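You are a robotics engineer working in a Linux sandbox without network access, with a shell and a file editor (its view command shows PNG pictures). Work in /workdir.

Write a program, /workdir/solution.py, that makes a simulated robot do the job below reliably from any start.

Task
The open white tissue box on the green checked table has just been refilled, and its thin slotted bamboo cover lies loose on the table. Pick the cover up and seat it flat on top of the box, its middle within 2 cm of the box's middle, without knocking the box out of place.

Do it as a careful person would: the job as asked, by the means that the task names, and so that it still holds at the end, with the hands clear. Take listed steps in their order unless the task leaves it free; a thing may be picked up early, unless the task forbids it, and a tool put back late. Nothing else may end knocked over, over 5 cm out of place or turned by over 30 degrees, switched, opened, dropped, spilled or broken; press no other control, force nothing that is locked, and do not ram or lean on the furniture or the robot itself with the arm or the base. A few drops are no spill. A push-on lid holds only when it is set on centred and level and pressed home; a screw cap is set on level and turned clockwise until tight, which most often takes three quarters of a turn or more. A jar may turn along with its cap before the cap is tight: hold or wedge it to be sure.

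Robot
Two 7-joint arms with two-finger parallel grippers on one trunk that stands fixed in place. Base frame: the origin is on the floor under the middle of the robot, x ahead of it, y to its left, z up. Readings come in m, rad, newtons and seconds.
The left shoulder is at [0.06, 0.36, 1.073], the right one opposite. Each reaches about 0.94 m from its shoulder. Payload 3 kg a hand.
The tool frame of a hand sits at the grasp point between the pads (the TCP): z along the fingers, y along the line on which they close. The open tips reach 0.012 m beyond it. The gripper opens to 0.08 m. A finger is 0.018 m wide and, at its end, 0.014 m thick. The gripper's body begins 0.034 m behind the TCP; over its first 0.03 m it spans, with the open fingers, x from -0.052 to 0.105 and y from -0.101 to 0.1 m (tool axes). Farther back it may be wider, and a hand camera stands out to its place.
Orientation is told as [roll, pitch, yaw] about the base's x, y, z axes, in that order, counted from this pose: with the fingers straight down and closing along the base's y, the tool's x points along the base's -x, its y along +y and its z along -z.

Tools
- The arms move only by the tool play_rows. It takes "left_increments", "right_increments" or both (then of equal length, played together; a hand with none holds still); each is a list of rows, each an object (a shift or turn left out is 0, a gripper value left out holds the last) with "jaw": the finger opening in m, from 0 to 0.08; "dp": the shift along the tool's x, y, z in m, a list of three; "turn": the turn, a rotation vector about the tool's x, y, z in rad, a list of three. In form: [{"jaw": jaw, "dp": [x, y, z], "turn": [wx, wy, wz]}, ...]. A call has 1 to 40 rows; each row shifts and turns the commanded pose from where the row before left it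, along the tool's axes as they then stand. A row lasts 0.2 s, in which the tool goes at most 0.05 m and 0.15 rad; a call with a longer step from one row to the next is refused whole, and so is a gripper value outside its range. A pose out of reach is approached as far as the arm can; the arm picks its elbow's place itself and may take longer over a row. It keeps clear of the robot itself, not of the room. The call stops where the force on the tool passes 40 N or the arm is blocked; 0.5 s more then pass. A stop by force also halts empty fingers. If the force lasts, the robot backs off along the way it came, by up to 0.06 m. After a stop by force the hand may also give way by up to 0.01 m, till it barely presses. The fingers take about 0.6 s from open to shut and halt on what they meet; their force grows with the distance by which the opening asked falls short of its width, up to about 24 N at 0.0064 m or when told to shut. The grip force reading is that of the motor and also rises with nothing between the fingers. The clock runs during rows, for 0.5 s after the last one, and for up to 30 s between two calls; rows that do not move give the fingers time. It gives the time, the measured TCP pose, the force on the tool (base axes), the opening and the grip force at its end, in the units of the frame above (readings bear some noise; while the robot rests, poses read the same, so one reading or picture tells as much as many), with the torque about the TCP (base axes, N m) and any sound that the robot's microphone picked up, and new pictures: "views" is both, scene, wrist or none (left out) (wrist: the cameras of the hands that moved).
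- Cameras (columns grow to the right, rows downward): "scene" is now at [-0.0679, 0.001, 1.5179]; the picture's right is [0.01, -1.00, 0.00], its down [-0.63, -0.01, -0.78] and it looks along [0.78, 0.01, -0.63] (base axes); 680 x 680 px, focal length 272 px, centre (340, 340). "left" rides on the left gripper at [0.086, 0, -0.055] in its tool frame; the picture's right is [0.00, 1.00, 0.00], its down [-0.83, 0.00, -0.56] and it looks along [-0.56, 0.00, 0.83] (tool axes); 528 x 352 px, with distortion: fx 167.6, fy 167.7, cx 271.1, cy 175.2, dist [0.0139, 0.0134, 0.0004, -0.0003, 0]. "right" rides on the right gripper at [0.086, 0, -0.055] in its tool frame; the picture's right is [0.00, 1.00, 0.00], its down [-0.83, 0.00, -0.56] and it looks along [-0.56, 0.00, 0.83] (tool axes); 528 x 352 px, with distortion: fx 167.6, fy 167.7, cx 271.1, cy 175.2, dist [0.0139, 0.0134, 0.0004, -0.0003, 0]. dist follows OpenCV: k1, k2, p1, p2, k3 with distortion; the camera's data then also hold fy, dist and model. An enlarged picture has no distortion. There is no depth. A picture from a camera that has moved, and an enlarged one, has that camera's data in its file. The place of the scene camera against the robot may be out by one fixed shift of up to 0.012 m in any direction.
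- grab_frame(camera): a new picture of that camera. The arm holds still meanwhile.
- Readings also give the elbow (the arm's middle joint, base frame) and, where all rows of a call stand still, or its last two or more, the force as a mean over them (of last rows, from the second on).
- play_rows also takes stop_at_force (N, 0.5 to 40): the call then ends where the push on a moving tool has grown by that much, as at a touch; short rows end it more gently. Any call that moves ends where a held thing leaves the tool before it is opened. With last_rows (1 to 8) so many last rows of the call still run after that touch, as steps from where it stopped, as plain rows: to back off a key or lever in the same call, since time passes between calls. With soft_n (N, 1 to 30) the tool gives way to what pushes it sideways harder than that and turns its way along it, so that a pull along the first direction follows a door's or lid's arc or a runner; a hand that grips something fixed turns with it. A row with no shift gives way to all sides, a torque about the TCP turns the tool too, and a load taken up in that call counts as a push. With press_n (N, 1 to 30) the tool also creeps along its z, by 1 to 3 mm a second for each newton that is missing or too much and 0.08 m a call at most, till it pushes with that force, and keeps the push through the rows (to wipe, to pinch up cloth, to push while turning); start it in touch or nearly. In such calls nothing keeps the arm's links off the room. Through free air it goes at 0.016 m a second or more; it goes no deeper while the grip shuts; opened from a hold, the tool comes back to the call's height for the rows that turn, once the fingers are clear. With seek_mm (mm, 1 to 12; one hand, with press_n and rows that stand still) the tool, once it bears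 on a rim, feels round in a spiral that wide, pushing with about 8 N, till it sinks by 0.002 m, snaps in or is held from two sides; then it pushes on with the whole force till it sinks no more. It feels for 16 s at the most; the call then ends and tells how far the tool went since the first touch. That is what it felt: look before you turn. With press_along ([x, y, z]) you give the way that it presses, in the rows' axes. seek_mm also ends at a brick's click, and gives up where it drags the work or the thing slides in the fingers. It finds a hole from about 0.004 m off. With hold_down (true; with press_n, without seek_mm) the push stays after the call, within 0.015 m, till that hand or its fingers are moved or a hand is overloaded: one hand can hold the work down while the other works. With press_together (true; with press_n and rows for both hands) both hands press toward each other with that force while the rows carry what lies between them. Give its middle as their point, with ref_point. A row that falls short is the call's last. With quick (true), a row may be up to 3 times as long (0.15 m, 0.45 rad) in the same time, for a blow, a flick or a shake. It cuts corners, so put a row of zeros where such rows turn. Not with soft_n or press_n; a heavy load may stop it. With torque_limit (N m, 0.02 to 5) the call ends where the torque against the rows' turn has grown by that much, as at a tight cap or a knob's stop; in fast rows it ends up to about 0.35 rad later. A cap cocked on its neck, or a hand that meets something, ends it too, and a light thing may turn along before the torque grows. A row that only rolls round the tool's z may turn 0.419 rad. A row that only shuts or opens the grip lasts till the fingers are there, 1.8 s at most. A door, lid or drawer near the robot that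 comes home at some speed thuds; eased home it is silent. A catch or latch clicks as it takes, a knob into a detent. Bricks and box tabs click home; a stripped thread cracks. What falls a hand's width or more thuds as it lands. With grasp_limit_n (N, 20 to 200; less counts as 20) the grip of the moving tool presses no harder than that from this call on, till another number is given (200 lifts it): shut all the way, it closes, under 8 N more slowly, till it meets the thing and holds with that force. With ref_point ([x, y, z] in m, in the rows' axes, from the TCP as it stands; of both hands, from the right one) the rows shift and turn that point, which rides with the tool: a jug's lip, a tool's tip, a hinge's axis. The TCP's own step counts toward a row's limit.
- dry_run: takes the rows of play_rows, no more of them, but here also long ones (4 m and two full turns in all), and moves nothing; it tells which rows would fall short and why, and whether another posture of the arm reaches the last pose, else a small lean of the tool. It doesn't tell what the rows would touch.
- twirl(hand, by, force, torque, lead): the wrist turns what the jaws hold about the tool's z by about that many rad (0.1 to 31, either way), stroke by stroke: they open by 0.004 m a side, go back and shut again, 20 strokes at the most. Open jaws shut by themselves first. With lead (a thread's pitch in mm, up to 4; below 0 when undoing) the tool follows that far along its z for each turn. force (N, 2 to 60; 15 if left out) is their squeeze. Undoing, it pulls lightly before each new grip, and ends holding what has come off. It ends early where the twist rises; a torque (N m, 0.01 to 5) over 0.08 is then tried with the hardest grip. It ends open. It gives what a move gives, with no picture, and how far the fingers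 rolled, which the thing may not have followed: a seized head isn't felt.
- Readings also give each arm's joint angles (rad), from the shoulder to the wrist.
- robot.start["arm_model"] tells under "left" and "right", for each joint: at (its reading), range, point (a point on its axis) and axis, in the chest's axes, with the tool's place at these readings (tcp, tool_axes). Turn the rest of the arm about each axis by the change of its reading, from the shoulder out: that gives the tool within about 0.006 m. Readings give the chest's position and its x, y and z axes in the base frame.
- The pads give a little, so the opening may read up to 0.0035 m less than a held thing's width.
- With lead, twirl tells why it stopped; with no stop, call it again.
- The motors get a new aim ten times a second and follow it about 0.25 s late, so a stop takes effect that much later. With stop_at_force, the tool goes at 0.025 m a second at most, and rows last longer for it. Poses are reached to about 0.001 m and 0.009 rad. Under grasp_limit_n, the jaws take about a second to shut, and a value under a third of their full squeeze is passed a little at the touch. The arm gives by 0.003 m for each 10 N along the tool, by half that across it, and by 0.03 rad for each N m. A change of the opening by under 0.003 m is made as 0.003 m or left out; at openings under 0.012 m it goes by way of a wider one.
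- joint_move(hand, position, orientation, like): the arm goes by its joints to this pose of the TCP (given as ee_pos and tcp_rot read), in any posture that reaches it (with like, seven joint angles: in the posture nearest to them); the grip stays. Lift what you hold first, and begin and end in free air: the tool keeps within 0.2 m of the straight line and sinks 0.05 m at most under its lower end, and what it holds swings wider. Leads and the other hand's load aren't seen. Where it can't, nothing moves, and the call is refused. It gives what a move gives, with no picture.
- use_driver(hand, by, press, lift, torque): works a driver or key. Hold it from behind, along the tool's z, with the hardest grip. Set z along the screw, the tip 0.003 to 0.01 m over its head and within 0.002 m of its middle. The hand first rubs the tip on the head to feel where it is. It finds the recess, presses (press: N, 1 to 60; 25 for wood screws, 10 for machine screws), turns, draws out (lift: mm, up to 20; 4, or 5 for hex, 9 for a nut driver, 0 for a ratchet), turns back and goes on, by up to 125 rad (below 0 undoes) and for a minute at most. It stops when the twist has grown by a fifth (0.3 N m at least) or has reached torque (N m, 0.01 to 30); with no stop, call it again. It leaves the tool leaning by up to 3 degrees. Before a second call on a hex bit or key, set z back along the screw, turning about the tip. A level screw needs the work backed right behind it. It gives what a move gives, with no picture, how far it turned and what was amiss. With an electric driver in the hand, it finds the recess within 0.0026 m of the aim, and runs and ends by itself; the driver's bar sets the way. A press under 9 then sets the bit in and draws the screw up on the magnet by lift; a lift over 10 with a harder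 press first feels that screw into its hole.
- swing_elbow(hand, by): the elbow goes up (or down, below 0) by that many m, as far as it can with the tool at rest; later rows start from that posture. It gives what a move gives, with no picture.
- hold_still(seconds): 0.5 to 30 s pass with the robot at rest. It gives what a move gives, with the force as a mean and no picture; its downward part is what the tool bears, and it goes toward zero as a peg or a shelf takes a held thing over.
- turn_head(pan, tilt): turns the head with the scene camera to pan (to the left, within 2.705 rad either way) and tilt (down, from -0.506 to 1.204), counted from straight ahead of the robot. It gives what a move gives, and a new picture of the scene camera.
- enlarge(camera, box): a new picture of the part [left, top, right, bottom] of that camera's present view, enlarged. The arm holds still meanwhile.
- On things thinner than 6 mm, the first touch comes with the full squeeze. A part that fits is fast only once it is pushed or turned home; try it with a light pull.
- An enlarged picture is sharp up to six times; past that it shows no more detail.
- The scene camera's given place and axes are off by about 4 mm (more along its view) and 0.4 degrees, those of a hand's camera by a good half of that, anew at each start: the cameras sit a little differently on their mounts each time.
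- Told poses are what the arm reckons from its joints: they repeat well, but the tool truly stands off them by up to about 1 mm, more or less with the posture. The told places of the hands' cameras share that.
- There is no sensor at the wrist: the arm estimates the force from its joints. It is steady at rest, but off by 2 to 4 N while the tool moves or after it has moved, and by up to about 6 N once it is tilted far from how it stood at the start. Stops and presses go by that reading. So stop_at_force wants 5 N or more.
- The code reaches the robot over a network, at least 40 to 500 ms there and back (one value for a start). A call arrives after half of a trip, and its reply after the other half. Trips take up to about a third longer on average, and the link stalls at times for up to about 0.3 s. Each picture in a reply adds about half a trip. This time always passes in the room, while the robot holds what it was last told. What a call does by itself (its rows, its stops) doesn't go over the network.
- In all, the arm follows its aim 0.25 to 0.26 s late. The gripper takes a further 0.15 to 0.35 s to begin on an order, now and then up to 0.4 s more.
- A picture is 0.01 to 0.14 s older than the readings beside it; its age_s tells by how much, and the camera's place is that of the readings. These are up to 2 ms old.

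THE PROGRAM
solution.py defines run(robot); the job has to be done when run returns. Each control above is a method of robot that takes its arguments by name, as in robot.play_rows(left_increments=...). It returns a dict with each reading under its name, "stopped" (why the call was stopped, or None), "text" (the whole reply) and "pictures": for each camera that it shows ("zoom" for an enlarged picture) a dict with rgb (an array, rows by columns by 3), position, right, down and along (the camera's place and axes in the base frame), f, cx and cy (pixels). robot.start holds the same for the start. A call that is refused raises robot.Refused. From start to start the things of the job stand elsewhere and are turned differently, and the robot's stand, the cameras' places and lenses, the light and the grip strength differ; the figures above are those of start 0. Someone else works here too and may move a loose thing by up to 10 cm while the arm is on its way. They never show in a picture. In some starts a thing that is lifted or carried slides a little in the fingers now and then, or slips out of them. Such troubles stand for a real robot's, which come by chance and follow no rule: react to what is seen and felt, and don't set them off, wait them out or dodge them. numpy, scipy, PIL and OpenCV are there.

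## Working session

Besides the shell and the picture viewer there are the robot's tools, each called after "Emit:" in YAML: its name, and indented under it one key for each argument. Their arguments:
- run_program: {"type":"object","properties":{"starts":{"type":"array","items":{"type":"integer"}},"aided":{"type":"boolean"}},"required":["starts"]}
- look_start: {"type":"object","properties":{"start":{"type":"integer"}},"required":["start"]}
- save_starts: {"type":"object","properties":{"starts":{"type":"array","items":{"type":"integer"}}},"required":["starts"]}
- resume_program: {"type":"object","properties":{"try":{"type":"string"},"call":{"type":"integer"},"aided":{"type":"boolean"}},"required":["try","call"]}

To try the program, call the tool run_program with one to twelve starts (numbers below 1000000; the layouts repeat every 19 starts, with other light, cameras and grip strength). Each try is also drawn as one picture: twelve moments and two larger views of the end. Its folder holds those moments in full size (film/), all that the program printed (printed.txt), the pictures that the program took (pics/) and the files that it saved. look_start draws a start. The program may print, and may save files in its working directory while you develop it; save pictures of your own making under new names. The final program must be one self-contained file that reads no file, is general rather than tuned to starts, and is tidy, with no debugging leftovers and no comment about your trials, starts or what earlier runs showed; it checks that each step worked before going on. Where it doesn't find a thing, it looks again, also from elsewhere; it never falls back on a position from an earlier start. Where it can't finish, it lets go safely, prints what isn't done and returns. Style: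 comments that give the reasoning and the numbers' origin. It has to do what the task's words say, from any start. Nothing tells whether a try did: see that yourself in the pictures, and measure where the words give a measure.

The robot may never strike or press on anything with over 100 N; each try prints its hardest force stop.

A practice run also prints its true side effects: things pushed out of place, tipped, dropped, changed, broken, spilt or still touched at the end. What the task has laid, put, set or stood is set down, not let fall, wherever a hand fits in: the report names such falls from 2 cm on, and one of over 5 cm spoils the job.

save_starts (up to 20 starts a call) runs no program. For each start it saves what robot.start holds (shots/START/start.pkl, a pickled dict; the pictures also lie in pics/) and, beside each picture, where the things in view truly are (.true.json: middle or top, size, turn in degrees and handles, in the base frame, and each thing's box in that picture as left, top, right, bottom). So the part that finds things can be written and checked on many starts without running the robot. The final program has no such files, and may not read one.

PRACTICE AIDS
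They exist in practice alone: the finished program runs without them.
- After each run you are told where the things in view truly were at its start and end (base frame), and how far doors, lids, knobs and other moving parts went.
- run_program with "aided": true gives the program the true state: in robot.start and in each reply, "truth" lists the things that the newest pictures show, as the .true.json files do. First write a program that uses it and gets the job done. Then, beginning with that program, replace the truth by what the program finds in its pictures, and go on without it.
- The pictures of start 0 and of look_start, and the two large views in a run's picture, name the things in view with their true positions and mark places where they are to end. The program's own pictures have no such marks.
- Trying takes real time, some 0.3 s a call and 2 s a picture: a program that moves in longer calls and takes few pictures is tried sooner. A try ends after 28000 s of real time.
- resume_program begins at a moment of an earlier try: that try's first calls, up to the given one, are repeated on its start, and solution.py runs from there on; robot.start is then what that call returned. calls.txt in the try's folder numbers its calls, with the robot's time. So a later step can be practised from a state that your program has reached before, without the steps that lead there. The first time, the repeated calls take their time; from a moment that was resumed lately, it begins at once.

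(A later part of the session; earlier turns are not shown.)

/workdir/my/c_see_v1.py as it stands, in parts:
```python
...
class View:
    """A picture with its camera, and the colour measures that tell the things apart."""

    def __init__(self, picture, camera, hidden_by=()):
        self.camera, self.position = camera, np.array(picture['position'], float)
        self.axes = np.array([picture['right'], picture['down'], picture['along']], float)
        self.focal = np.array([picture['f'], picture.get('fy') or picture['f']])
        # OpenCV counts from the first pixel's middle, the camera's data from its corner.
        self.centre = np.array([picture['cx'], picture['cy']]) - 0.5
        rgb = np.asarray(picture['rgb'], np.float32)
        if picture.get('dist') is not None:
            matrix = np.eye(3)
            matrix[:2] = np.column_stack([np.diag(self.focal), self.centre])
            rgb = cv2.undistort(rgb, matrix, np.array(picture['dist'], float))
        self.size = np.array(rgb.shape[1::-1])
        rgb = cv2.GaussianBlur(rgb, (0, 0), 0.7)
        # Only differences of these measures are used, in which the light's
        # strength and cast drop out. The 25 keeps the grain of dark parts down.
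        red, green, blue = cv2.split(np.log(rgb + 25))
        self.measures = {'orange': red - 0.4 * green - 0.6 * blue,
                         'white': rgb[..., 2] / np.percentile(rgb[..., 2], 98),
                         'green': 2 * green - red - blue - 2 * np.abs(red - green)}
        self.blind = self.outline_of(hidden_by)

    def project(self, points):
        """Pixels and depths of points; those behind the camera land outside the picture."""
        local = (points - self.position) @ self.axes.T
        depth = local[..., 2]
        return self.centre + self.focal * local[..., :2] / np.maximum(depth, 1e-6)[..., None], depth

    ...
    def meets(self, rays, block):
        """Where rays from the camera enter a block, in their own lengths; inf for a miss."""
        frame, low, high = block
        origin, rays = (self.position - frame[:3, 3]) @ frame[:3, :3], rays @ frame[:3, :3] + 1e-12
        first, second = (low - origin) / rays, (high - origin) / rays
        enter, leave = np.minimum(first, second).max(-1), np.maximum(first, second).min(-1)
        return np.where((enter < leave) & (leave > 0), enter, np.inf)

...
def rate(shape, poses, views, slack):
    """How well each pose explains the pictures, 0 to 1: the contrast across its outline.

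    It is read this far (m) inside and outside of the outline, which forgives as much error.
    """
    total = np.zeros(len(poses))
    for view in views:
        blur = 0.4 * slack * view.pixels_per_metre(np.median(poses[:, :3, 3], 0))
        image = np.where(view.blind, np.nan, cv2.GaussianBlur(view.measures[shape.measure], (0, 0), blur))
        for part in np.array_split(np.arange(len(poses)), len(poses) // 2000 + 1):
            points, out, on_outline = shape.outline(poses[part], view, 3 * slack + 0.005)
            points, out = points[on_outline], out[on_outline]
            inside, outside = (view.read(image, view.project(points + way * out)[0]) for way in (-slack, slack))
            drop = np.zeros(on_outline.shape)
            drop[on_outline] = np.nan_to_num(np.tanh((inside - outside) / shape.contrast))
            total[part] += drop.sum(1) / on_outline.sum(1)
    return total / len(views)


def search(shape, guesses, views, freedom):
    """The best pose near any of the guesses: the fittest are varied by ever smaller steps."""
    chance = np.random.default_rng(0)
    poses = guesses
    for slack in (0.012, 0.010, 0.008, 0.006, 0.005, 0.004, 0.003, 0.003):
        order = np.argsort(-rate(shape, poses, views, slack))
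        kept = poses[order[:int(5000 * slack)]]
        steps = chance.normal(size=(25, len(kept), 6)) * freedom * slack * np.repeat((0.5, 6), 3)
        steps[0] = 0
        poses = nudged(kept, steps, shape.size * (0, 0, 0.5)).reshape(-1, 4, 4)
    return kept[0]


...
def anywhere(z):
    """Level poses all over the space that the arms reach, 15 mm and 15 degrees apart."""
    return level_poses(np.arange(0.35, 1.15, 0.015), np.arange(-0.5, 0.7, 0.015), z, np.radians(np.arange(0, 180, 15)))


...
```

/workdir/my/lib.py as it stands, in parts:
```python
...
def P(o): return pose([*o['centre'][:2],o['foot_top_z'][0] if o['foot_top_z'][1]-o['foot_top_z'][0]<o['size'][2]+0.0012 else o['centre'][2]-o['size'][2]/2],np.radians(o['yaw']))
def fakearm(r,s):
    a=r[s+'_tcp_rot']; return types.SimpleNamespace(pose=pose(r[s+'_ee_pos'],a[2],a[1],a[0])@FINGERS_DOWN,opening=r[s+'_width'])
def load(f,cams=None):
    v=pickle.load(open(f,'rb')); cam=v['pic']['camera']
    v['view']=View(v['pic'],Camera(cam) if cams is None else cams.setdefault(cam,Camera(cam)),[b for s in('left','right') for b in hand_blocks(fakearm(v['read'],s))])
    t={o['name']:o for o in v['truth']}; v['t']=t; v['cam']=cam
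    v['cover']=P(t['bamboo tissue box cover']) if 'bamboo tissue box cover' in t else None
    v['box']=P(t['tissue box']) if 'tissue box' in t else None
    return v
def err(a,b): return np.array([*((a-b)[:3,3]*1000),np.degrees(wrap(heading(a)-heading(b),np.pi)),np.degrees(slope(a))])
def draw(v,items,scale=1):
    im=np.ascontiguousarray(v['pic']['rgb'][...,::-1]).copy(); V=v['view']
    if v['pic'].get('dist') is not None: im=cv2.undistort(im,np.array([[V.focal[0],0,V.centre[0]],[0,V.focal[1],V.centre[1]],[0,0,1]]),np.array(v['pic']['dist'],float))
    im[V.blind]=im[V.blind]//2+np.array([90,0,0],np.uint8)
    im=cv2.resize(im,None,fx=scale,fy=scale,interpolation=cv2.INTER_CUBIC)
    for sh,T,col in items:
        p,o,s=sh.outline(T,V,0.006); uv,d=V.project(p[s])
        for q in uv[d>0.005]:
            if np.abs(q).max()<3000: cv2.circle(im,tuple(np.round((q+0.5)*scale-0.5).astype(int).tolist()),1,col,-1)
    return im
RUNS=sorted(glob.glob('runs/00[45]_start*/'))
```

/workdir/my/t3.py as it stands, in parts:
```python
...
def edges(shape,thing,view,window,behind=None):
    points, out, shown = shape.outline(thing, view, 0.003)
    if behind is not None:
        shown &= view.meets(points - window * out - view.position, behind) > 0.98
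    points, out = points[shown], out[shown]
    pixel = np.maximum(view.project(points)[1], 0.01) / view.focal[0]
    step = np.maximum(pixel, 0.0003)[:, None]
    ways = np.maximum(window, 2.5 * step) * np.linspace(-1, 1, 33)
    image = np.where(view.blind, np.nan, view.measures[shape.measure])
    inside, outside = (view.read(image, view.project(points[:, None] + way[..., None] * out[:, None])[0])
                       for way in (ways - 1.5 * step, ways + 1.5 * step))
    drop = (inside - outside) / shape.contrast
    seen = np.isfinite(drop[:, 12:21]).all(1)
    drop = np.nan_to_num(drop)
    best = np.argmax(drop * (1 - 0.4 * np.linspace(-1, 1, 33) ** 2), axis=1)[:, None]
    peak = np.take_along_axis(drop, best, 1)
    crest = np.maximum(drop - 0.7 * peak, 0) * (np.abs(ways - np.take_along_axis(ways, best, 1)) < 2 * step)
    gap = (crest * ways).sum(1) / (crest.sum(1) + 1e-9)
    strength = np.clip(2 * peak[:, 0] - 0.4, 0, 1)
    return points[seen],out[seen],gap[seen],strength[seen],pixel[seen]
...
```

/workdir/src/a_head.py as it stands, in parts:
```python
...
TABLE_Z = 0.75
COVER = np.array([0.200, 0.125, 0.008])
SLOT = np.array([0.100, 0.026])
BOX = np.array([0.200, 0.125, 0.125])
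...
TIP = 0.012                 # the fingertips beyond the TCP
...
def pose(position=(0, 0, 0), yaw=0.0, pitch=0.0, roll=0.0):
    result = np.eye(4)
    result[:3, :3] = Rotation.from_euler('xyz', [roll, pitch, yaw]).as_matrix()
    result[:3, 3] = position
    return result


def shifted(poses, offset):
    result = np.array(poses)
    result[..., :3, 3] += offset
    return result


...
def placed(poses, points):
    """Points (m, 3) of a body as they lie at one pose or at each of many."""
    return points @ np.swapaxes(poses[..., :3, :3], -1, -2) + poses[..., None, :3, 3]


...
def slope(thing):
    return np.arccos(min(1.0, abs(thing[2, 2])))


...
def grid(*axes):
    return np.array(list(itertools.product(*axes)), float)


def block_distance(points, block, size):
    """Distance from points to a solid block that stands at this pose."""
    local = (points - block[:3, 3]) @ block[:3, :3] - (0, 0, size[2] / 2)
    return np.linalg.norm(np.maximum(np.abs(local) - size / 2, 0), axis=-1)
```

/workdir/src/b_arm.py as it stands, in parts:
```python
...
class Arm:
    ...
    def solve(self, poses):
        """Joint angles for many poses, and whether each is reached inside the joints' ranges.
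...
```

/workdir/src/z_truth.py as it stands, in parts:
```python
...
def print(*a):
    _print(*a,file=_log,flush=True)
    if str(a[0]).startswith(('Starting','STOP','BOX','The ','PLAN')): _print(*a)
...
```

View /workdir/my/a.png

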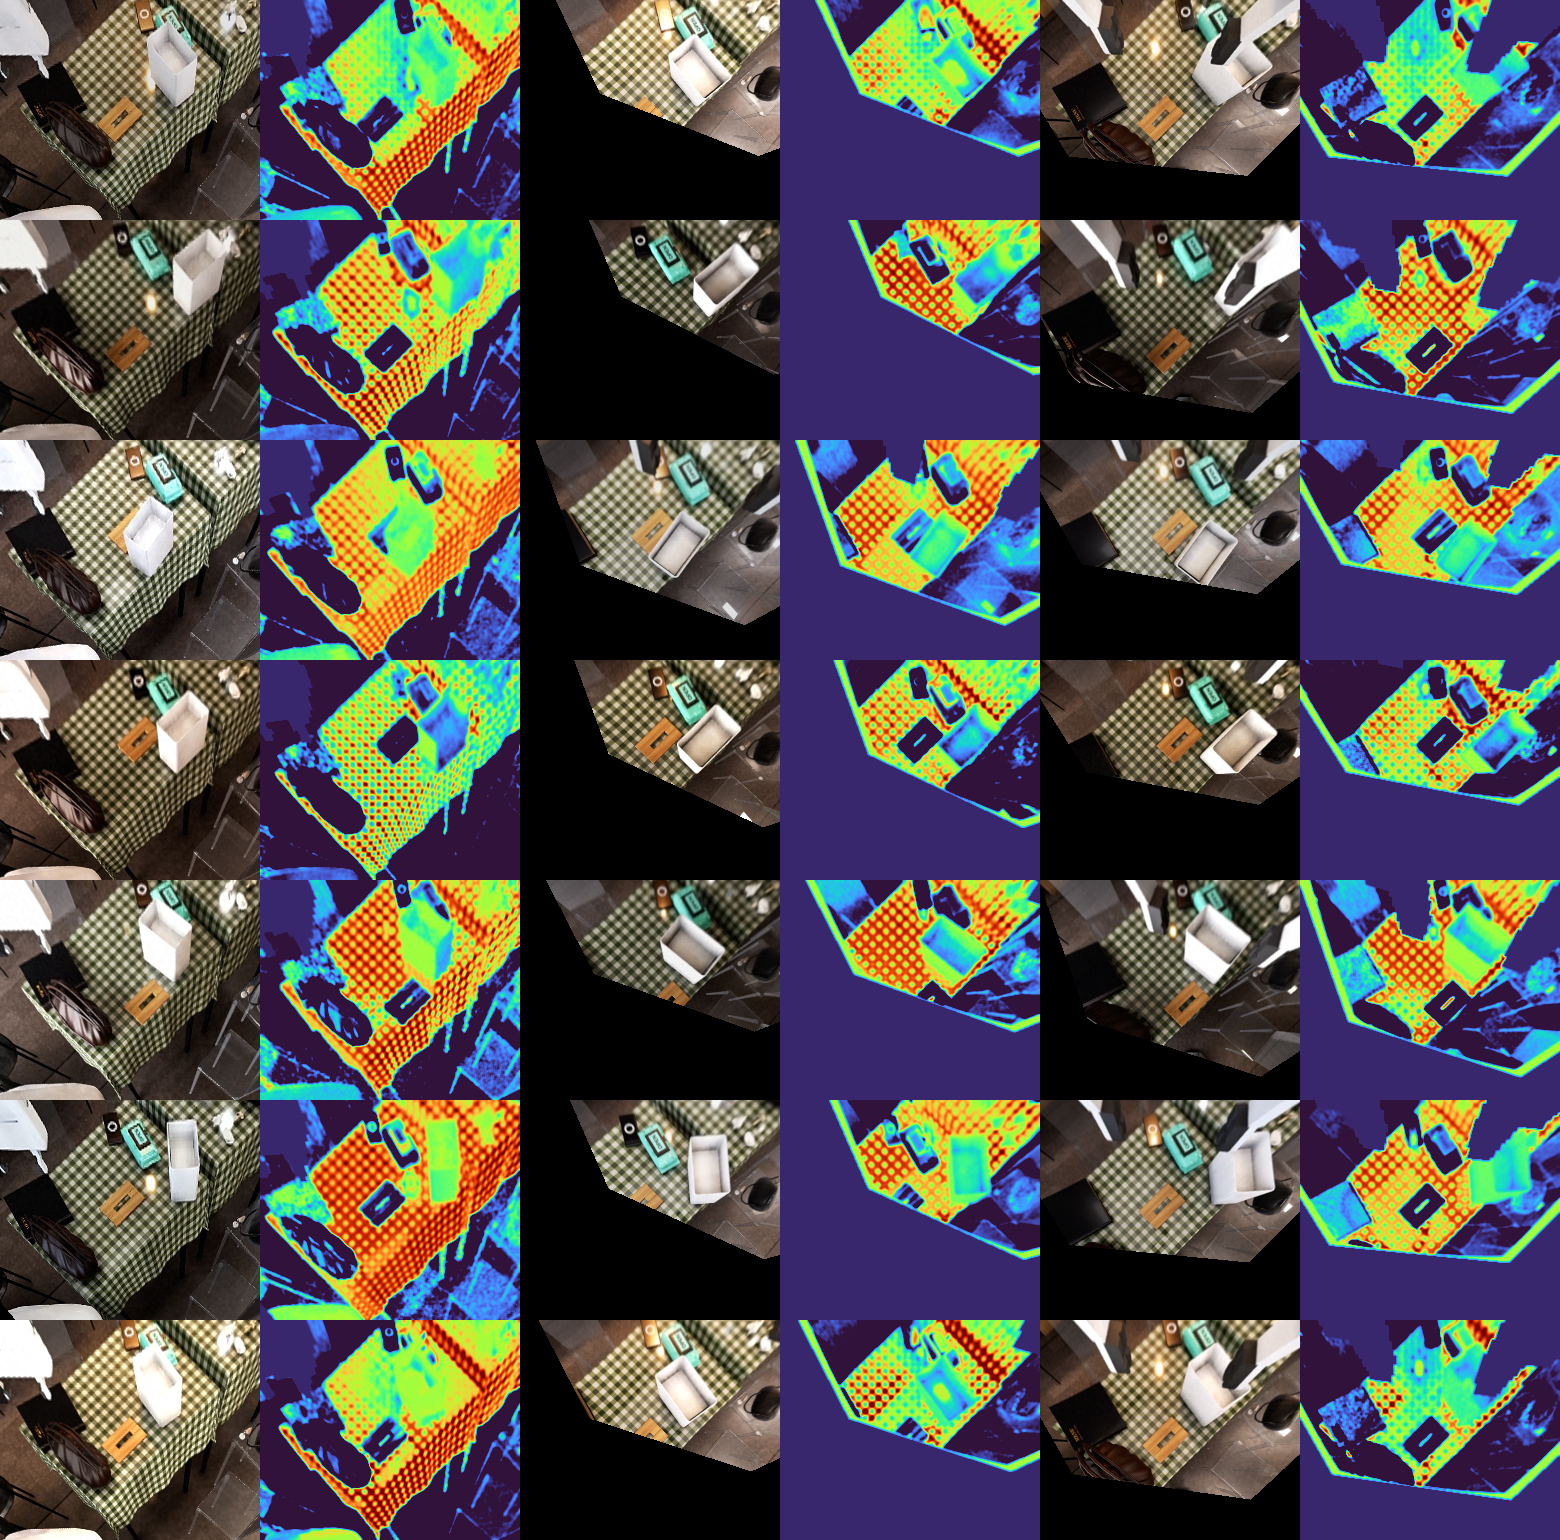

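```bash
cd /workdir && cat > src/c_see.py <<'EOF'
# ------------------------------------------------------------------ pictures

def unit(vectors):
    return vectors / (np.linalg.norm(vectors, axis=-1, keepdims=True) + 1e-12)


def solid(thing, size, margin=0.0):
    """The cover or the box as a block: pose, low corner and high corner."""
    return thing, size * (-0.5, -0.5, 0) - margin, size * (0.5, 0.5, 1) + margin


def hand_blocks(arm):
    """Blocks that enclose the hand's body and its fingers."""
    half = arm.opening / 2
    blocks = [((-0.052, -0.105, -0.3), (0.033, 0.105, -0.04))]
    for side in (-1, 1):
        for thickness, back, front in ((0.017, -0.012, TIP + 0.002), (0.030, -0.04, -0.008)):
            inner, outer = sorted((side * (half - 0.002), side * (half + thickness)))
            blocks.append(((-0.012, inner, back), (0.012, outer, front)))
    return [(arm.pose, np.array(low), np.array(high)) for low, high in blocks]


class Camera:
    """A camera and how far it sits off its told place: a shift and a turn in its own axes."""

    def __init__(self, name):
        self.name, self.mount = name, np.zeros(6)


# What a hand's camera is off by on each axis: in all a good 2 mm, more along its view, and 0.2 degrees.
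MOUNT_SPREAD = np.array([0.0016, 0.0016, 0.0035, 0.0025, 0.0025, 0.0025])


class View:
    """A picture with its camera, and the colour measures that tell the things apart."""

    def __init__(self, picture, camera, hidden_by=()):
        self.camera = camera
        self.told_position = np.array(picture['position'], float)
        self.told_axes = np.array([picture['right'], picture['down'], picture['along']], float)
        self.focal = np.array([picture['f'], picture.get('fy') or picture['f']])
        # OpenCV counts from the first pixel's middle, the camera's data from its corner.
        self.centre = np.array([picture['cx'], picture['cy']]) - 0.5
        rgb = np.asarray(picture['rgb'], np.float32)
        self.size = np.array(rgb.shape[1::-1])
        self.blind = self.outline_of(hidden_by)
        if picture.get('dist') is not None:
            matrix = np.vstack([np.column_stack([np.diag(self.focal), self.centre]), (0, 0, 1)])
            lens = matrix, np.array(picture['dist'], float)
            rgb = cv2.undistort(rgb, *lens)
            self.blind |= ndimage.binary_dilation(cv2.undistort(np.ones_like(rgb[..., 0]), *lens) < 0.99)
        rgb = cv2.GaussianBlur(rgb, (0, 0), 0.7)
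        # Only differences of these measures are used, in which the light's
        # strength and cast drop out. The 25 keeps the grain of dark parts down.
        red, green, blue = cv2.split(np.log(rgb + 25))
        self.measures = {'orange': red - 0.4 * green - 0.6 * blue,
                         'white': rgb[..., 2] / np.percentile(rgb[..., 2], 98),
                         'green': 2 * green - red - blue - 2 * np.abs(red - green)}

    @property
    def position(self):
        return self.told_position + self.camera.mount[:3] @ self.told_axes

    @property
    def axes(self):
        return Rotation.from_rotvec(self.camera.mount[3:]).as_matrix().T @ self.told_axes

    def project(self, points):
        """Pixels and depths of points; those behind the camera land outside the picture."""
        local = (points - self.position) @ self.axes.T
        depth = local[..., 2]
        return self.centre + self.focal * local[..., :2] / np.maximum(depth, 1e-6)[..., None], depth

    def read(self, image, points):
        """The image's values where these points appear; NaN where they can't be seen."""
        columns, rows = np.moveaxis(self.project(points)[0], -1, 0)
        image = np.where(self.blind, np.nan, image)
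        return ndimage.map_coordinates(image, [rows, columns], np.float32, order=1, cval=np.nan)

    def blurred(self, image, width, point):
        """The image blurred by what this width (m) measures in it at that point."""
        return cv2.GaussianBlur(image, (0, 0), width * self.focal[0] / np.linalg.norm(point - self.position))

    def meets(self, rays, block):
        """Where rays from the camera enter a block, in their own lengths; inf for a miss."""
        frame, low, high = block
        origin, rays = (self.position - frame[:3, 3]) @ frame[:3, :3], rays @ frame[:3, :3] + 1e-12
        first, second = (low - origin) / rays, (high - origin) / rays
        enter, leave = np.minimum(first, second).max(-1), np.maximum(first, second).min(-1)
        return np.where((enter < leave) & (leave > 0), enter, np.inf)

    def outline_of(self, blocks):
        """The mask of the pixels that show these blocks, in squares of four."""
        pixels = np.stack(np.meshgrid(*(np.arange(0, size, 4) + 1.5 for size in self.size)), -1)
        rays = ((pixels - self.centre) / self.focal) @ self.axes[:2] + self.axes[2]
        mask = np.zeros(rays.shape[:2], bool)
        for block in blocks:
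            mask |= np.isfinite(self.meets(rays, block))
        return np.kron(mask, np.ones((4, 4), bool))[:self.size[1], :self.size[0]]


# ------------------------------------------------------------------ fitting outlines

class Shape:
    """A thing's rounded edges, each with its direction and the normals of its two faces."""

    def __init__(self, size, radii, slot, measure, contrast):
        self.measure, self.contrast = measure, contrast
        upright, top, bottom = radii
        self.edges = []
        x, y, z = np.eye(3)
        for across, along, i in ((x, y, 0), (y, x, 1)):
            for side, (up, radius) in itertools.product((-1, 1), ((1, top), (-1, bottom))):
                level = (size[2] / 2 + up * (size[2] / 2 - radius)) * z
                self.edges.append((level + side * (size[i] / 2 - radius) * across, along,
                                   size[1 - i] - 2 * upright, side * across, up * z, radius))
                if slot is not None:
                    self.edges.append((level + side * (slot[i] / 2 + radius) * across, along,
                                       slot[1 - i] - 3 * upright, -side * across, up * z, radius))
        if slot is None:
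            for a, b in grid((-1, 1), (-1, 1)):
                middle = size / 2 * (a, b, 1) - upright * np.array([a, b, 0])
                self.edges.append((middle, z, size[2] - top - bottom, a * x, b * y, upright))

    def outline(self, poses, view, spacing):
        """Edge points at these poses, the way out of the outline there, and which lie on it."""
        rows = [(middle + part * length * along, along, one, other, [radius] * 3)
                for middle, along, length, one, other, radius in self.edges
                for count in [int(length / spacing) + 2]
                for part in (np.arange(count) + 0.5) / count - 0.5]
        middle, along, one, other, radius = np.swapaxes(rows, 0, 1)
        turn = poses[..., :3, :3]
        sight = (view.position - poses[..., None, :3, 3]) @ turn - middle
        on_outline = (sight * one).sum(-1) * (sight * other).sum(-1) < 0
        out = unit(np.cross(along, sight))
        out *= np.sign((out * (one + other)).sum(-1, keepdims=True))
        return placed(poses, middle + radius * out), out @ turn.swapaxes(-1, -2), on_outline


# The radii of the upright, upper and lower edges; a contrast is about the
# least by which the measure drops at the thing's outline, in a hazy picture.
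COVER_SHAPE = Shape(COVER, (0.002, 0.002, 0.002), SLOT, 'orange', 0.3)
BOX_SHAPE = Shape(BOX, (0.012, 0.002, 0.005), None, 'white', 0.35)


class Freedom:
    """How a fit may move a thing: shifts along and turns about the axes of a pivot fixed to it."""

    def __init__(self, shares, pivot=np.eye(4)):
        # A turn of 0.1 rad moves the outline about as far as a shift of 0.01 m.
        self.scale, self.pivot = np.array(shares) * np.repeat((1, 10), 3), pivot

    def move(self, poses, steps):
        steps = steps * self.scale
        change = np.tile(np.eye(4), steps.shape[:-1] + (1, 1))
        turns = Rotation.from_rotvec(steps[..., 3:].reshape(-1, 3)).as_matrix()
        change[..., :3, :3], change[..., :3, 3] = turns.reshape(steps.shape[:-1] + (3, 3)), steps[..., :3]
        return poses @ self.pivot @ change @ np.linalg.inv(self.pivot)

    def rates(self, thing, points, ways):
        """How far each of a step's six numbers moves the thing's points along these ways."""
        pivot = thing @ self.pivot
        turning = np.cross(points - pivot[:3, 3], ways)
        return np.hstack([ways @ pivot[:3, :3], turning @ pivot[:3, :3]]) * self.scale


LEVEL = Freedom((1, 1, 0, 0, 0, 1))
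LOOSE = Freedom((1, 1, 1, 1, 1, 1))


def rate(shape, poses, views, slack):
    """How well each pose explains the pictures, 0 to 1: the contrast across its outline.

    It is read this far (m) inside and outside of the outline, which forgives as much error.
    """
    total = np.zeros(len(poses))
    for view in views:
        image = view.blurred(view.measures[shape.measure], 0.4 * slack, np.median(poses[:, :3, 3], 0))
        for part in np.array_split(np.arange(len(poses)), len(poses) // 2000 + 1):
            points, out, on_outline = shape.outline(poses[part], view, 4 * slack + 0.005)
            inside, outside = (view.read(image, (points + way * out)[on_outline]) for way in (-slack, slack))
            drop = np.zeros(on_outline.shape)
            drop[on_outline] = np.nan_to_num(np.tanh((inside - outside) / shape.contrast))
            total[part] += drop.sum(1) / on_outline.sum(1)
    return total / len(views)


def search(shape, guesses, views, freedom, coarsest=0.012):
    """The best pose near any of the guesses: the fittest are varied by ever smaller steps."""
    chance = np.random.default_rng(0)
    poses = guesses.reshape(-1, 4, 4)
    for slack in np.geomspace(coarsest, 0.0025, 9):
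        kept = poses[np.argsort(-rate(shape, poses, views, slack))[:int(5000 * slack)]]
        steps = chance.normal(0, slack / 2, (25, len(kept), 6))
        steps[0] = 0
        poses = freedom.move(kept, steps).reshape(-1, 4, 4)
    return kept[0]


def find_edges(shape, thing, view, window, behind):
    """For each visible point of the outline, the strongest edge within the window (m) of it.

    Returns the points, the ways out of the outline, the gaps to the edges,
    their strengths (0 to 1) and the size of a pixel there.
    """
    points, out, shown = shape.outline(thing, view, 0.003)
    for block in behind:
        shown &= view.meets(points - window * out - view.position, block) > 0.98
    points, out = points[shown], out[shown]
    pixel = np.maximum(view.project(points)[1], 0.01) / view.focal[0]
    # The drop is read over three pixels or a millimetre, whichever is more.
    step = np.maximum(pixel, 0.0003)[:, None]
    parts = np.linspace(-1, 1, 33)
    ways = np.maximum(window, 2.5 * step) * parts
    inside, outside = (view.read(view.measures[shape.measure], points[:, None] + way[..., None] * out[:, None])
                       for way in (ways - 1.5 * step, ways + 1.5 * step))
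    drop = (inside - outside) / shape.contrast
    seen = np.isfinite(drop[:, np.abs(parts) < 0.3]).all(1)
    drop = np.nan_to_num(drop)
    best = np.argmax(drop * (1 - 0.4 * parts ** 2), axis=1)[:, None]
    peak, way = np.take_along_axis(drop, best, 1), np.take_along_axis(ways, best, 1)
    crest = np.maximum(drop - 0.7 * peak, 0) * (np.abs(ways - way) < 2 * step)
    # Blur lets a bright thing spill over its outline by about a third of a pixel.
    gap = (crest * ways).sum(1) / (crest.sum(1) + 1e-9) - pixel / 3
    strength = np.clip(2 * peak[:, 0] - 0.4, 0, 1)
    return [values[seen] for values in (points, out, gap, strength, pixel)]


def refine(shape, thing, views, freedom, behind=(), learn=False):
    """Fit the outline to the edges near it, leaving out what is behind the given blocks.

    Returns the pose and its support: the share of the visible outline that
    lies on an edge. With learn, the mount of the views' camera is fitted too:
    a thing of known size on a known level tells how far off the camera is.
    """
    camera = views[0].camera
    # The unknowns are counted in their usual sizes, 0.01 m for the thing's steps.
    usual = np.concatenate([np.full(6, 0.01), learn * MOUNT_SPREAD])
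    change = np.concatenate([np.zeros(6), camera.mount / MOUNT_SPREAD])
    for window in np.geomspace(0.006, 0.002, 8):
        found = []
        for view in views:
            points, out, *rest = find_edges(shape, thing, view, window, behind)
            rates = [freedom.rates(thing, points, out),
                     -out @ view.axes.T, np.cross(out, points - view.position) @ view.axes.T]
            found.append([np.hstack(rates) * usual] + rest)
        rates, gaps, strength, pixel = map(np.concatenate, zip(*found))
        if strength.sum() < 20:
            return thing, 0.0
        # Neighbouring points err alike, so about 30 of them count as one reading.
        weights = strength / (0.0003 + pixel / 2) ** 2 / 30
        step = np.zeros(12)
        for _ in range(5):
            trusted = rates.T * weights / (1 + ((gaps - rates @ step) / (0.3 * window)) ** 2)
            step = np.linalg.solve(trusted @ rates + np.eye(12), trusted @ gaps - change)
        change += step
        thing = freedom.move(thing, (step * usual)[:6])
        camera.mount = camera.mount + (step * usual)[6:]
    return thing, np.mean((strength > 0.3) & (np.abs(gaps) < 0.001 + pixel))


def anywhere(z):
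    """Level poses all over the space that the arms reach, 15 mm and 15 degrees apart."""
    places = grid(np.arange(0.3, 1.15, 0.015), np.arange(-0.6, 0.7, 0.015), (z,))
    return np.array([shifted(np.tile(pose(yaw=yaw), (len(places), 1, 1)), places)
                     for yaw in np.radians(np.arange(0, 180, 15))])


def around(thing, reach):
    """Level poses within reach (m) of this one, 10 mm apart, at any turn."""
    shifts = np.arange(-reach, reach + 0.005, 0.01)
    return LEVEL.move(thing, grid(shifts, shifts, (0,), (0,), (0,), np.arange(-6, 6) * np.pi / 120))


class Clutter:
    """Whatever else stands on the table: the space in which no camera sees the cloth behind it."""

    CELL = 0.01
    HEIGHT = 0.19       # the tallest thing on the table is a handbag

    def __init__(self, views, box, cover):
        self.corner = (box + cover)[:3, 3] / 2 * (1, 1, 0) + (-0.6, -0.6, TABLE_Z + self.CELL / 2)
        shape = (120, 120, round(self.HEIGHT / self.CELL))
        cells = self.corner + self.CELL * np.moveaxis(np.indices(shape), 0, -1)
        near = np.minimum(block_distance(cells, box, BOX), block_distance(cells, cover, COVER))
        known = [solid(box, BOX, 0.012), solid(cover, COVER, 0.012)]
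        free = near < 0.02
        for view in views:
            entry = np.min([view.meets(cells - view.position, block) for block in known], axis=0)
            green = view.measures['green']
            # Most of what lies beside the two things is cloth, which tells its colour in this light.
            beside = view.read(green, cells[..., 0, :][np.isinf(entry[..., 0]) & (near[..., 0] < 0.15)])
            cloth = np.float32(green > np.nanpercentile(beside, 65) - 0.25)
            cloth = view.read(view.blurred(cloth, 0.008, cover[:3, 3]), cells) > 0.5
            free |= np.where(np.isinf(entry), cloth, entry > 1)
        # Things stand on the table, so they lie within the cloth's outline and are
        # filled from the ground up. Narrow remains are shadows and gleams.
        patches, _ = ndimage.label(ndimage.binary_opening(free[..., 0], np.ones((3, 3))))
        table = patches == np.argmax(np.bincount(patches[patches > 0]))
        table = cv2.fillConvexPoly(np.uint8(table), cv2.convexHull(cv2.findNonZero(np.uint8(table))), 1)
        footprints = ndimage.binary_opening((table > 0) & ~free[..., 0], np.ones((4, 4)))
        self.filled = np.logical_and.accumulate(~free, axis=2) & footprints[..., None]
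        self.field = ndimage.distance_transform_edt(~np.pad(self.filled, ((0, 0), (0, 0), (0, 10)))) * self.CELL

    def distance(self, points):
        index = np.moveaxis((points - self.corner) / self.CELL, -1, 0)
        return ndimage.map_coordinates(self.field, index, order=1, mode='nearest')


EOF
cat > my/t6.py <<'EOF'
exec(open('my/lib.py').read())
ims=[]
for d in RUNS:
    v=[load(d+f'v{k:02d}.pkl') for k in (1,3,5)]
    t0=time.time(); C=Clutter([x['view'] for x in v],v[0]['box'],v[0]['cover']); dt=time.time()-t0
    h=C.filled.sum(2); im=cv2.applyColorMap((h*13).astype(np.uint8),cv2.COLORMAP_TURBO); im=cv2.resize(im,None,fx=3,fy=3,interpolation=0)
    for o in v[0]['truth']:
        T=P(o); pts=placed(T,np.array([[1,1,0],[1,-1,0],[-1,-1,0],[-1,1,0]])*np.array(o['size'])/2)
        cv2.polylines(im,[np.int32(((pts-C.corner)/0.01+0.5)[:,1::-1]*3)],True,(255,255,255),1)
    ims.append(im[::-1,::-1]); print(d,'%.1f'%dt)
ims+=[0*ims[0]]*(-len(ims)%5)
cv2.imwrite('my/a.png',np.vstack([np.hstack(ims[i:i+5]) for i in range(0,len(ims),5)]))
EOF
python3 my/t6.py
```

```text
runs/004_start1/ 0.3
runs/004_start2/ 0.3
runs/004_start4/ 0.3
runs/005_start11/ 0.3
runs/005_start12/ 0.3
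runs/005_start14/ 0.3
runs/005_start16/ 0.3
runs/005_start18/ 0.3
runs/005_start19/ 0.3
runs/005_start21/ 0.3
runs/005_start3/ 0.3
runs/005_start7/ 0.3
runs/005_start8/ 0.3
```

View /workdir/my/a.png

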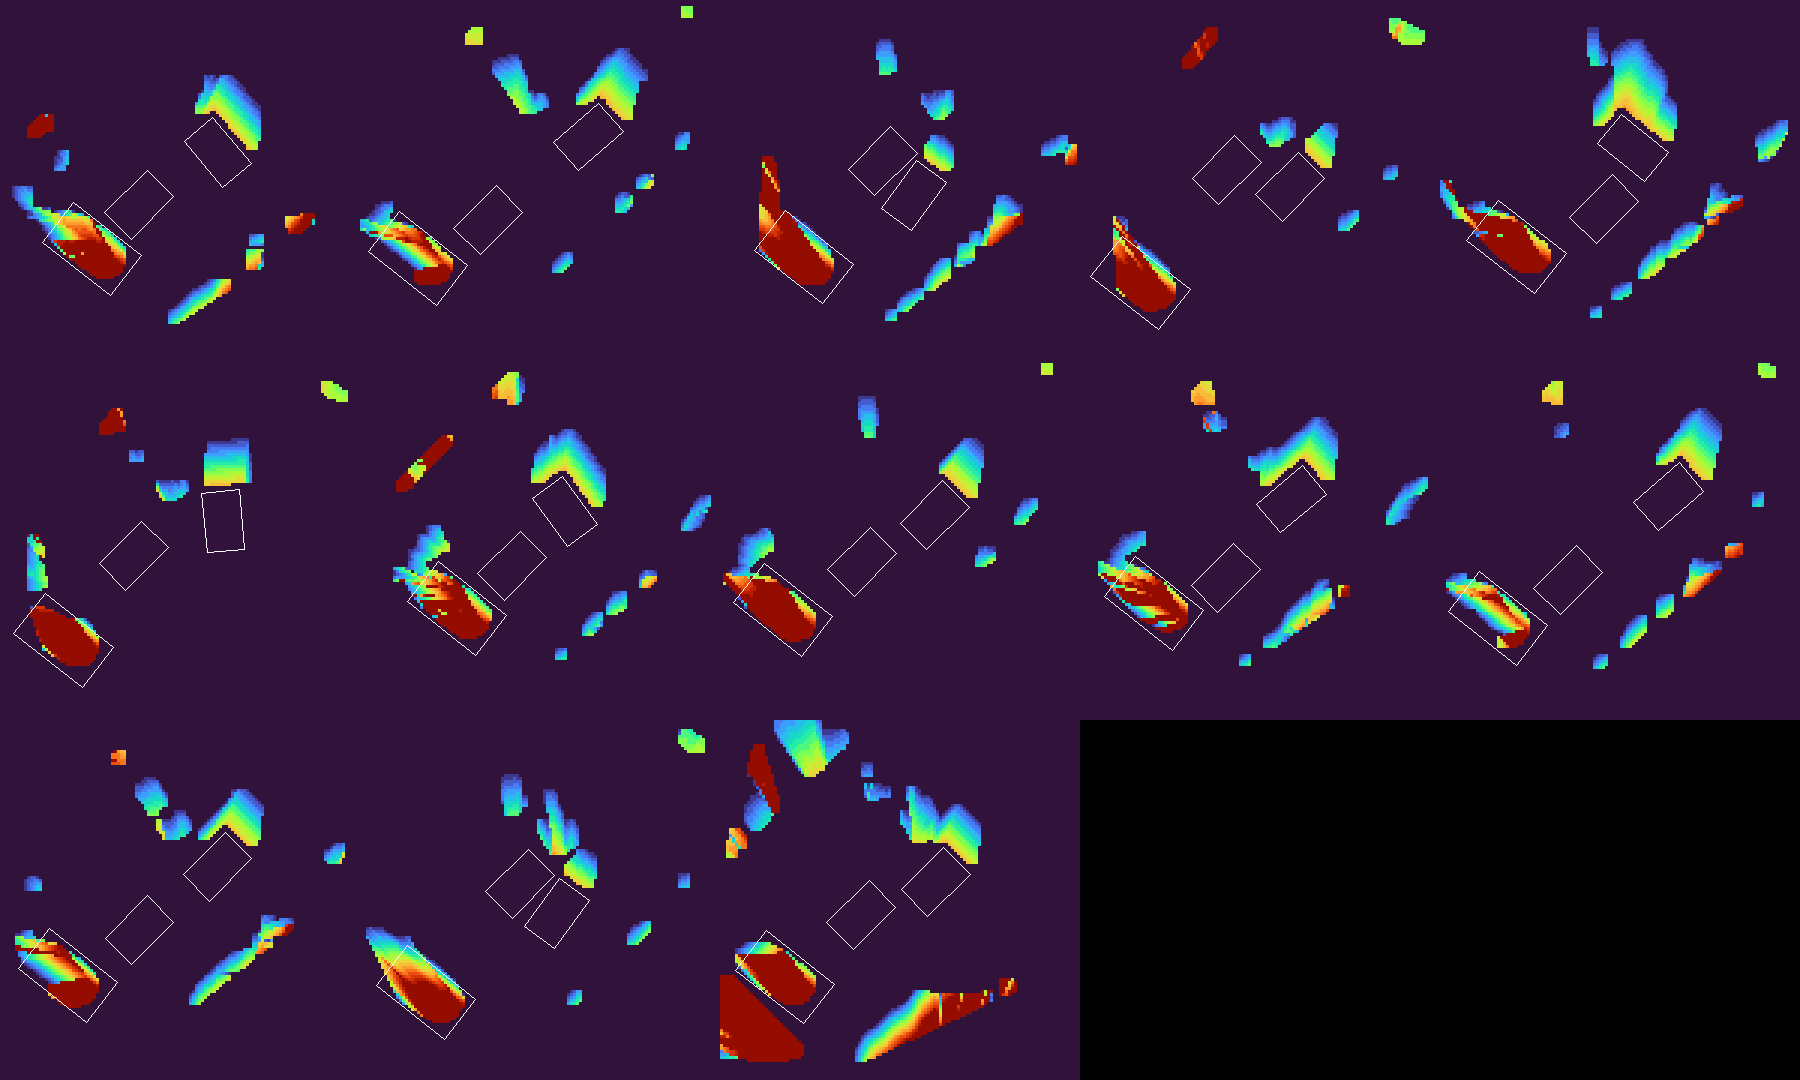

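```bash
cd /workdir && python3 - <<'EOF'
s=open('src/c_see.py').read()
old=s[s.index("            green = view.measures['green']\n"):s.index("            free |= np.where(np.isinf(entry)")]
new='''            # Most of what lies beside the two things is cloth, which tells its looks in this light.
            beside = cells[..., 0, :][np.isinf(entry[..., 0]) & (near[..., 0] < 0.15)]
            cloth = np.ones(shape, bool)
            for measure, leeway in (('green', 0.22), ('bright', 0.8)):
                image = view.blurred(view.measures[measure], 0.006, cover[:3, 3])
                cloth &= view.read(image, cells) > np.nanpercentile(view.read(image, beside), 65) - leeway
'''
s=s.replace(old,new)
s=s.replace("""                         'green': 2 * green - red - blue - 2 * np.abs(red - green)}""","""                         'green': 2 * green - red - blue - 2 * np.abs(red - green),
                         'bright': green}""")
open('src/c_see.py','w').write(s)
EOF
python3 my/t6.py >/dev/null
```

```text
(no output)
```

View /workdir/my/a.png

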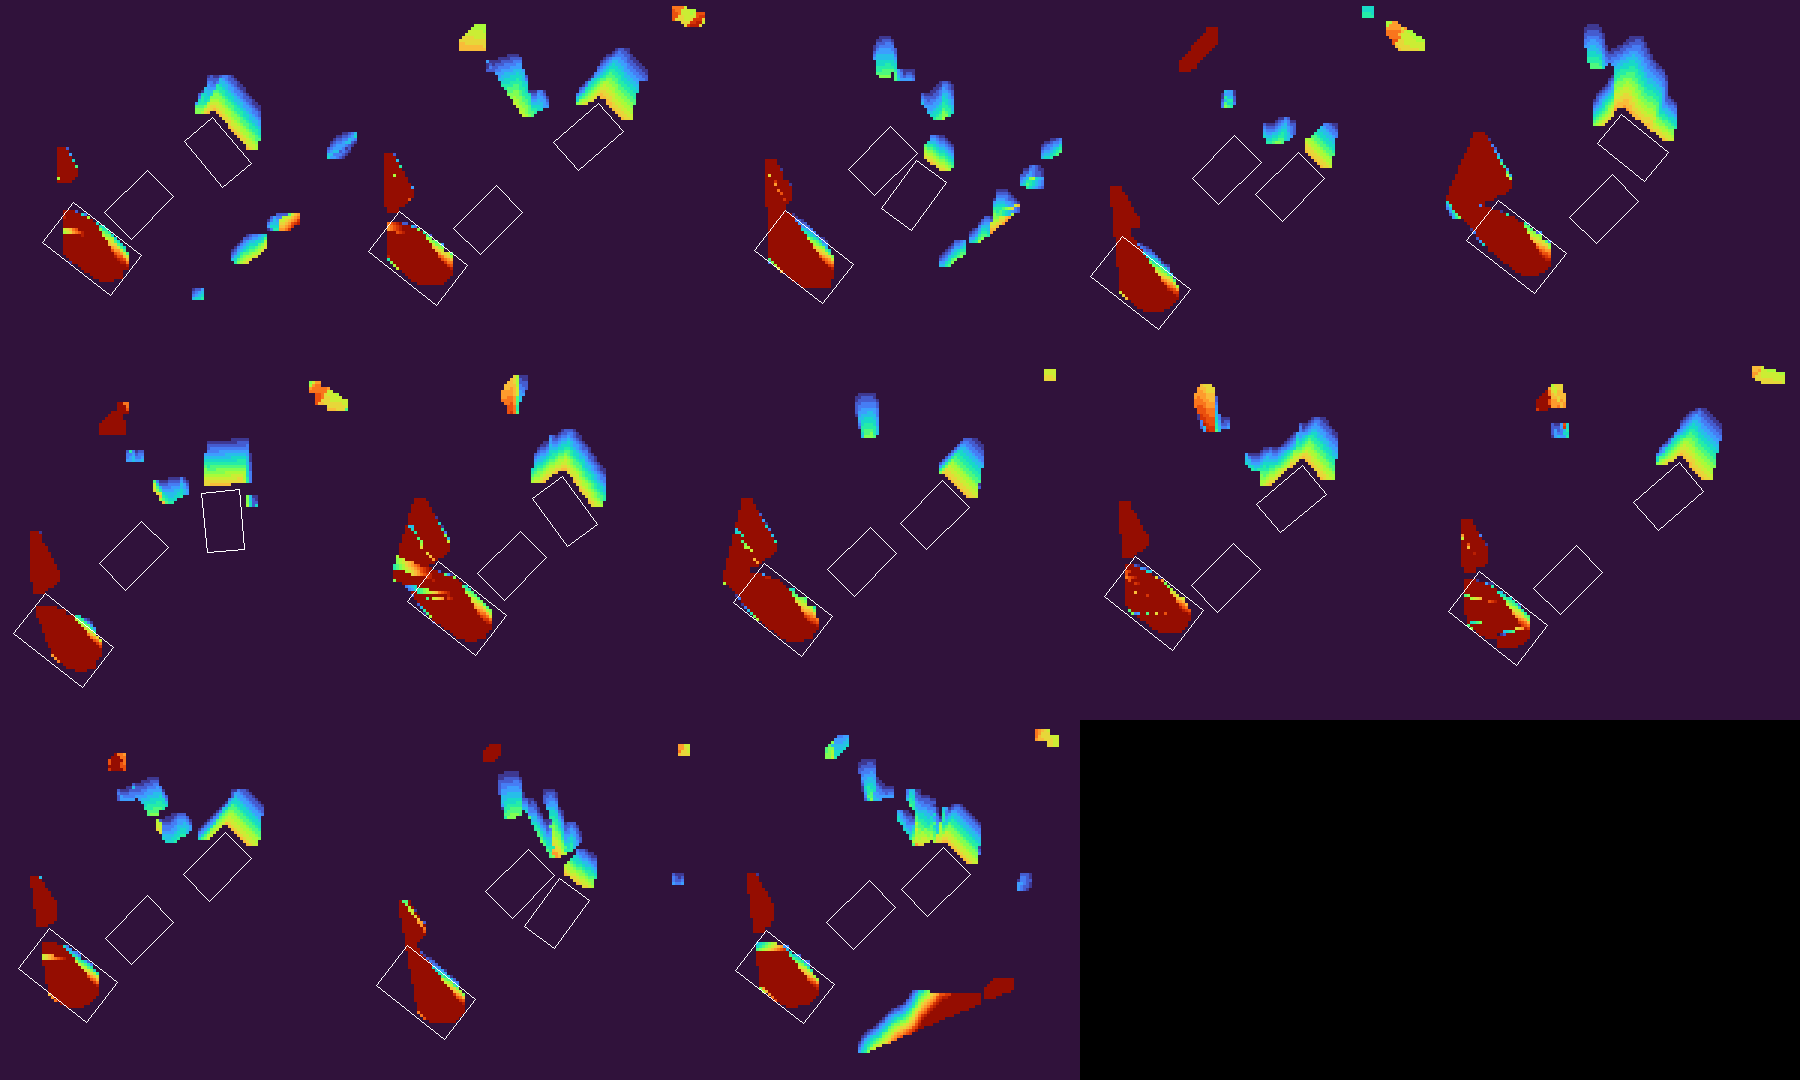

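```bash
cd /workdir && sed -i "s/p,o,s=sh.outline(T,V,0.006)/p,o,s=sh.outline(T,V,0.005)/" my/lib.py && cat > my/t4.py <<'EOF'
exec(open('my/lib.py').read())
import os
for d in RUNS:
    cams={}; fs=sorted(glob.glob(d+'v*.pkl')); print(d)
    grip=None
    for f in fs:
        v=load(f,cams); V=v['view']
        if v['cam']=='scene' or v['cover'] is None: continue
        arm=fakearm(v['read'],v['cam'])
        if v['who']=='pick' and arm.opening>0.055:
            g=LEVEL.move(v['cover'],np.array([.005,-.004,0,0,0,.003]))
            g=search(COVER_SHAPE,g,[V],LEVEL,0.006)
            c,q=refine(COVER_SHAPE,g,[V],LEVEL,[solid(v['box'],BOX)] if v['box'] is not None else [],learn=True)
            e=err(c,v['cover']); 
            if len(sys.argv)>1: print('  ',f[-6:-4],'hover',e[[0,1,3]],'tool y %.1f'%(e[:3]@arm.pose[:3,1]),'%.2f'%q,V.camera.mount[:3]*1000)
            last=c
        elif v['who']=='pick':
            grip=np.linalg.inv(last)@arm.pose
        elif v['who']=='check_grip':
            g=arm.pose@np.linalg.inv(grip)
            t0=time.time(); H=Freedom((1,0.3,0.7,0.2,0.7,0.15),grip)
            c=search(COVER_SHAPE,g,[V],H,0.008); c,q=refine(COVER_SHAPE,c,[V],H)
            o=v['t']['bamboo tissue box cover']
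            mid=lambda T:(placed(T,np.array([[0,0,.004]]))[0]-o['centre'])*1000@arm.pose[:3,:3]
            print('  ',f[-6:-4],'held: guess',mid(g),'fit',mid(c),'yaw %.1f'%err(c,v['cover'])[3],'tilt %.1f / %s'%(np.degrees(slope(c)),o['tilt']),'%.2f'%q,'%.1fs'%(time.time()-t0))
            grip=np.linalg.inv(c)@arm.pose
EOF
python3 my/t4.py
```

```text
runs/004_start1/
   16 held: guess [-0.  -0.4  0.1] fit [ 3.8 -0.1  2.6] yaw 0.4 tilt 0.8 / 0 0.94 0.1s
   20 held: guess [ 4.7 -0.5  2. ] fit [-0.1  0.2  0.3] yaw 0.6 tilt 0.6 / 0 1.00 0.1s
runs/004_start2/
   24 held: guess [ 0.2  0.2 -0. ] fit [-0.9  1.9  0.8] yaw -1.1 tilt 1.9 / 1 0.92 0.1s
   28 held: guess [-2.4  1.1 -5.9] fit [-4.1  3.3  2.9] yaw -1.6 tilt 2.2 / 2 0.82 0.1s
runs/004_start4/
   09 held: guess [ 0.3 -1.4  0.4] fit [ 0.3 -1.2 -1.1] yaw -1.2 tilt 2.7 / 0 0.83 0.1s
   13 held: guess [ 0.6 -1.3 -3.3] fit [ 1.3 -1.4 -0.2] yaw -0.4 tilt 1.6 / 2 0.81 0.1s
runs/005_start11/
   16 held: guess [-0.7 -0.4  0.2] fit [-1.2 -1.4  1. ] yaw 0.6 tilt 0.8 / 0 0.89 0.1s
   26 held: guess [-0.7 -2.8 -0.4] fit [-0.4 -3.   0. ] yaw 0.1 tilt 0.3 / 0 0.97 0.1s
   30 held: guess [-1.  -2.5 -5. ] fit [-1.5 -2.   1.1] yaw 0.1 tilt 1.0 / 1 0.98 0.1s
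runs/005_start12/
   09 held: guess [-1.6 -0.9  0.6] fit [-4.8 -3.4  4. ] yaw 0.3 tilt 2.9 / 0 0.84 0.1s
   13 held: guess [-7.2 -3.3 -5.3] fit [-1.8 -4.   3.6] yaw 0.7 tilt 5.6 / 6 0.73 0.1s
runs/005_start14/
   09 held: guess [ 0.3 -5.2  0.5] fit [ 2.6 -6.1 -1.3] yaw 0.0 tilt 2.1 / 0 0.86 0.1s
   18 held: guess [ 0.1 -4.6 -0. ] fit [-2.1 -1.8  1.7] yaw -1.2 tilt 2.0 / 0 0.79 0.1s
   22 held: guess [-2.4  0.2  0.4] fit [-3.   0.8  1.9] yaw -0.8 tilt 2.2 / 2 0.76 0.1s
runs/005_start16/
   09 held: guess [ 1.3 -1.4  0.1] fit [ 0.9 -2.5  2.1] yaw -0.2 tilt 3.0 / 0 0.91 0.1s
   13 held: guess [ 0.4 -2.1  2.3] fit [ 0.9 -2.   1.8] yaw 0.1 tilt 2.0 / 0 0.87 0.1s
runs/005_start18/
   09 held: guess [ 2.6 -1.   1. ] fit [ 2.1 -1.3  0.6] yaw -0.0 tilt 0.6 / 0 1.00 0.1s
   13 held: guess [ 2.6 -1.6 -1.8] fit [ 2.  -1.1 -0.3] yaw -0.7 tilt 3.2 / 4 1.00 0.1s
runs/005_start19/
   09 held: guess [ 2.7 -2.  -0.8] fit [ 2.6  0.3 -2. ] yaw -0.6 tilt 1.4 / 0 0.76 0.1s
   13 held: guess [ 2.2  0.5 -2.8] fit [ 3.1  0.7 -0.5] yaw 0.1 tilt 0.9 / 0 0.84 0.1s
runs/005_start21/
   16 held: guess [ 0.1 -0.6  0.1] fit [-1.8 -0.7  2.8] yaw -0.1 tilt 1.3 / 0 0.91 0.1s
   33 held: guess [ 0.3  0.4 -0.5] fit [-2.6 -0.   3.4] yaw -1.0 tilt 2.1 / 0 0.92 0.1s
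   37 held: guess [-3.8  0.  -0.9] fit [-5.3  1.2  5.7] yaw -1.4 tilt 2.6 / 2 0.86 0.1s
runs/005_start3/
   09 held: guess [ 4.4  1.7 -1.2] fit [ 3.6  2.2 -0.7] yaw 0.1 tilt 0.4 / 1 0.96 0.1s
   13 held: guess [ 2.3  1.2 -6.4] fit [ 4.6  1.8 -1.5] yaw 0.6 tilt 1.7 / 2 0.99 0.1s
runs/005_start7/
   09 held: guess [-1.1  0.8  0.6] fit [-1.5  1.4  0.4] yaw -0.3 tilt 0.5 / 0 0.92 0.1s
   13 held: guess [-2.   1.4 -4.1] fit [-1.3  0.7  0.5] yaw 0.1 tilt 3.0 / 3 0.93 0.1s
runs/005_start8/
   17 held: guess [ 1.7  0.8 -0.4] fit [ 2.   1.2 -0.5] yaw 0.3 tilt 0.3 / 0 0.99 0.1s
   21 held: guess [ 1.6  2.2 -3.6] fit [ 2.3  1.9  0.5] yaw 0.4 tilt 0.6 / 1 0.99 0.1s
```

```bash
cd /workdir && cat > my/t7.py <<'EOF'
exec(open('my/lib.py').read())
ims=[]
for f in ['runs/005_start21/v33.pkl','runs/005_start12/v09.pkl','runs/005_start14/v18.pkl','runs/004_start4/v09.pkl']:
    v=load(f); V=v['view']
    arm=fakearm(v['read'],v['cam']); H=Freedom((1,0.3,0.7,0.2,0.7,0.15),np.linalg.inv(v['cover'])@arm.pose)
    c=search(COVER_SHAPE,v['cover'],[V],H,0.008); c,q=refine(COVER_SHAPE,c,[V],H)
    im=draw(v,[(COVER_SHAPE,v['cover'],(0,255,0)),(COVER_SHAPE,c,(255,0,255))],2)
    o=cv2.resize(cv2.applyColorMap(np.clip(V.measures['orange']*200,0,255).astype(np.uint8),cv2.COLORMAP_TURBO),None,fx=2,fy=2)
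    ims.append(np.hstack([im,o]))
cv2.imwrite('my/a.png',cv2.resize(np.vstack(ims),None,fx=0.75,fy=0.75,interpolation=cv2.INTER_AREA))
EOF
python3 my/t7.py
```

```text
(no output)
```

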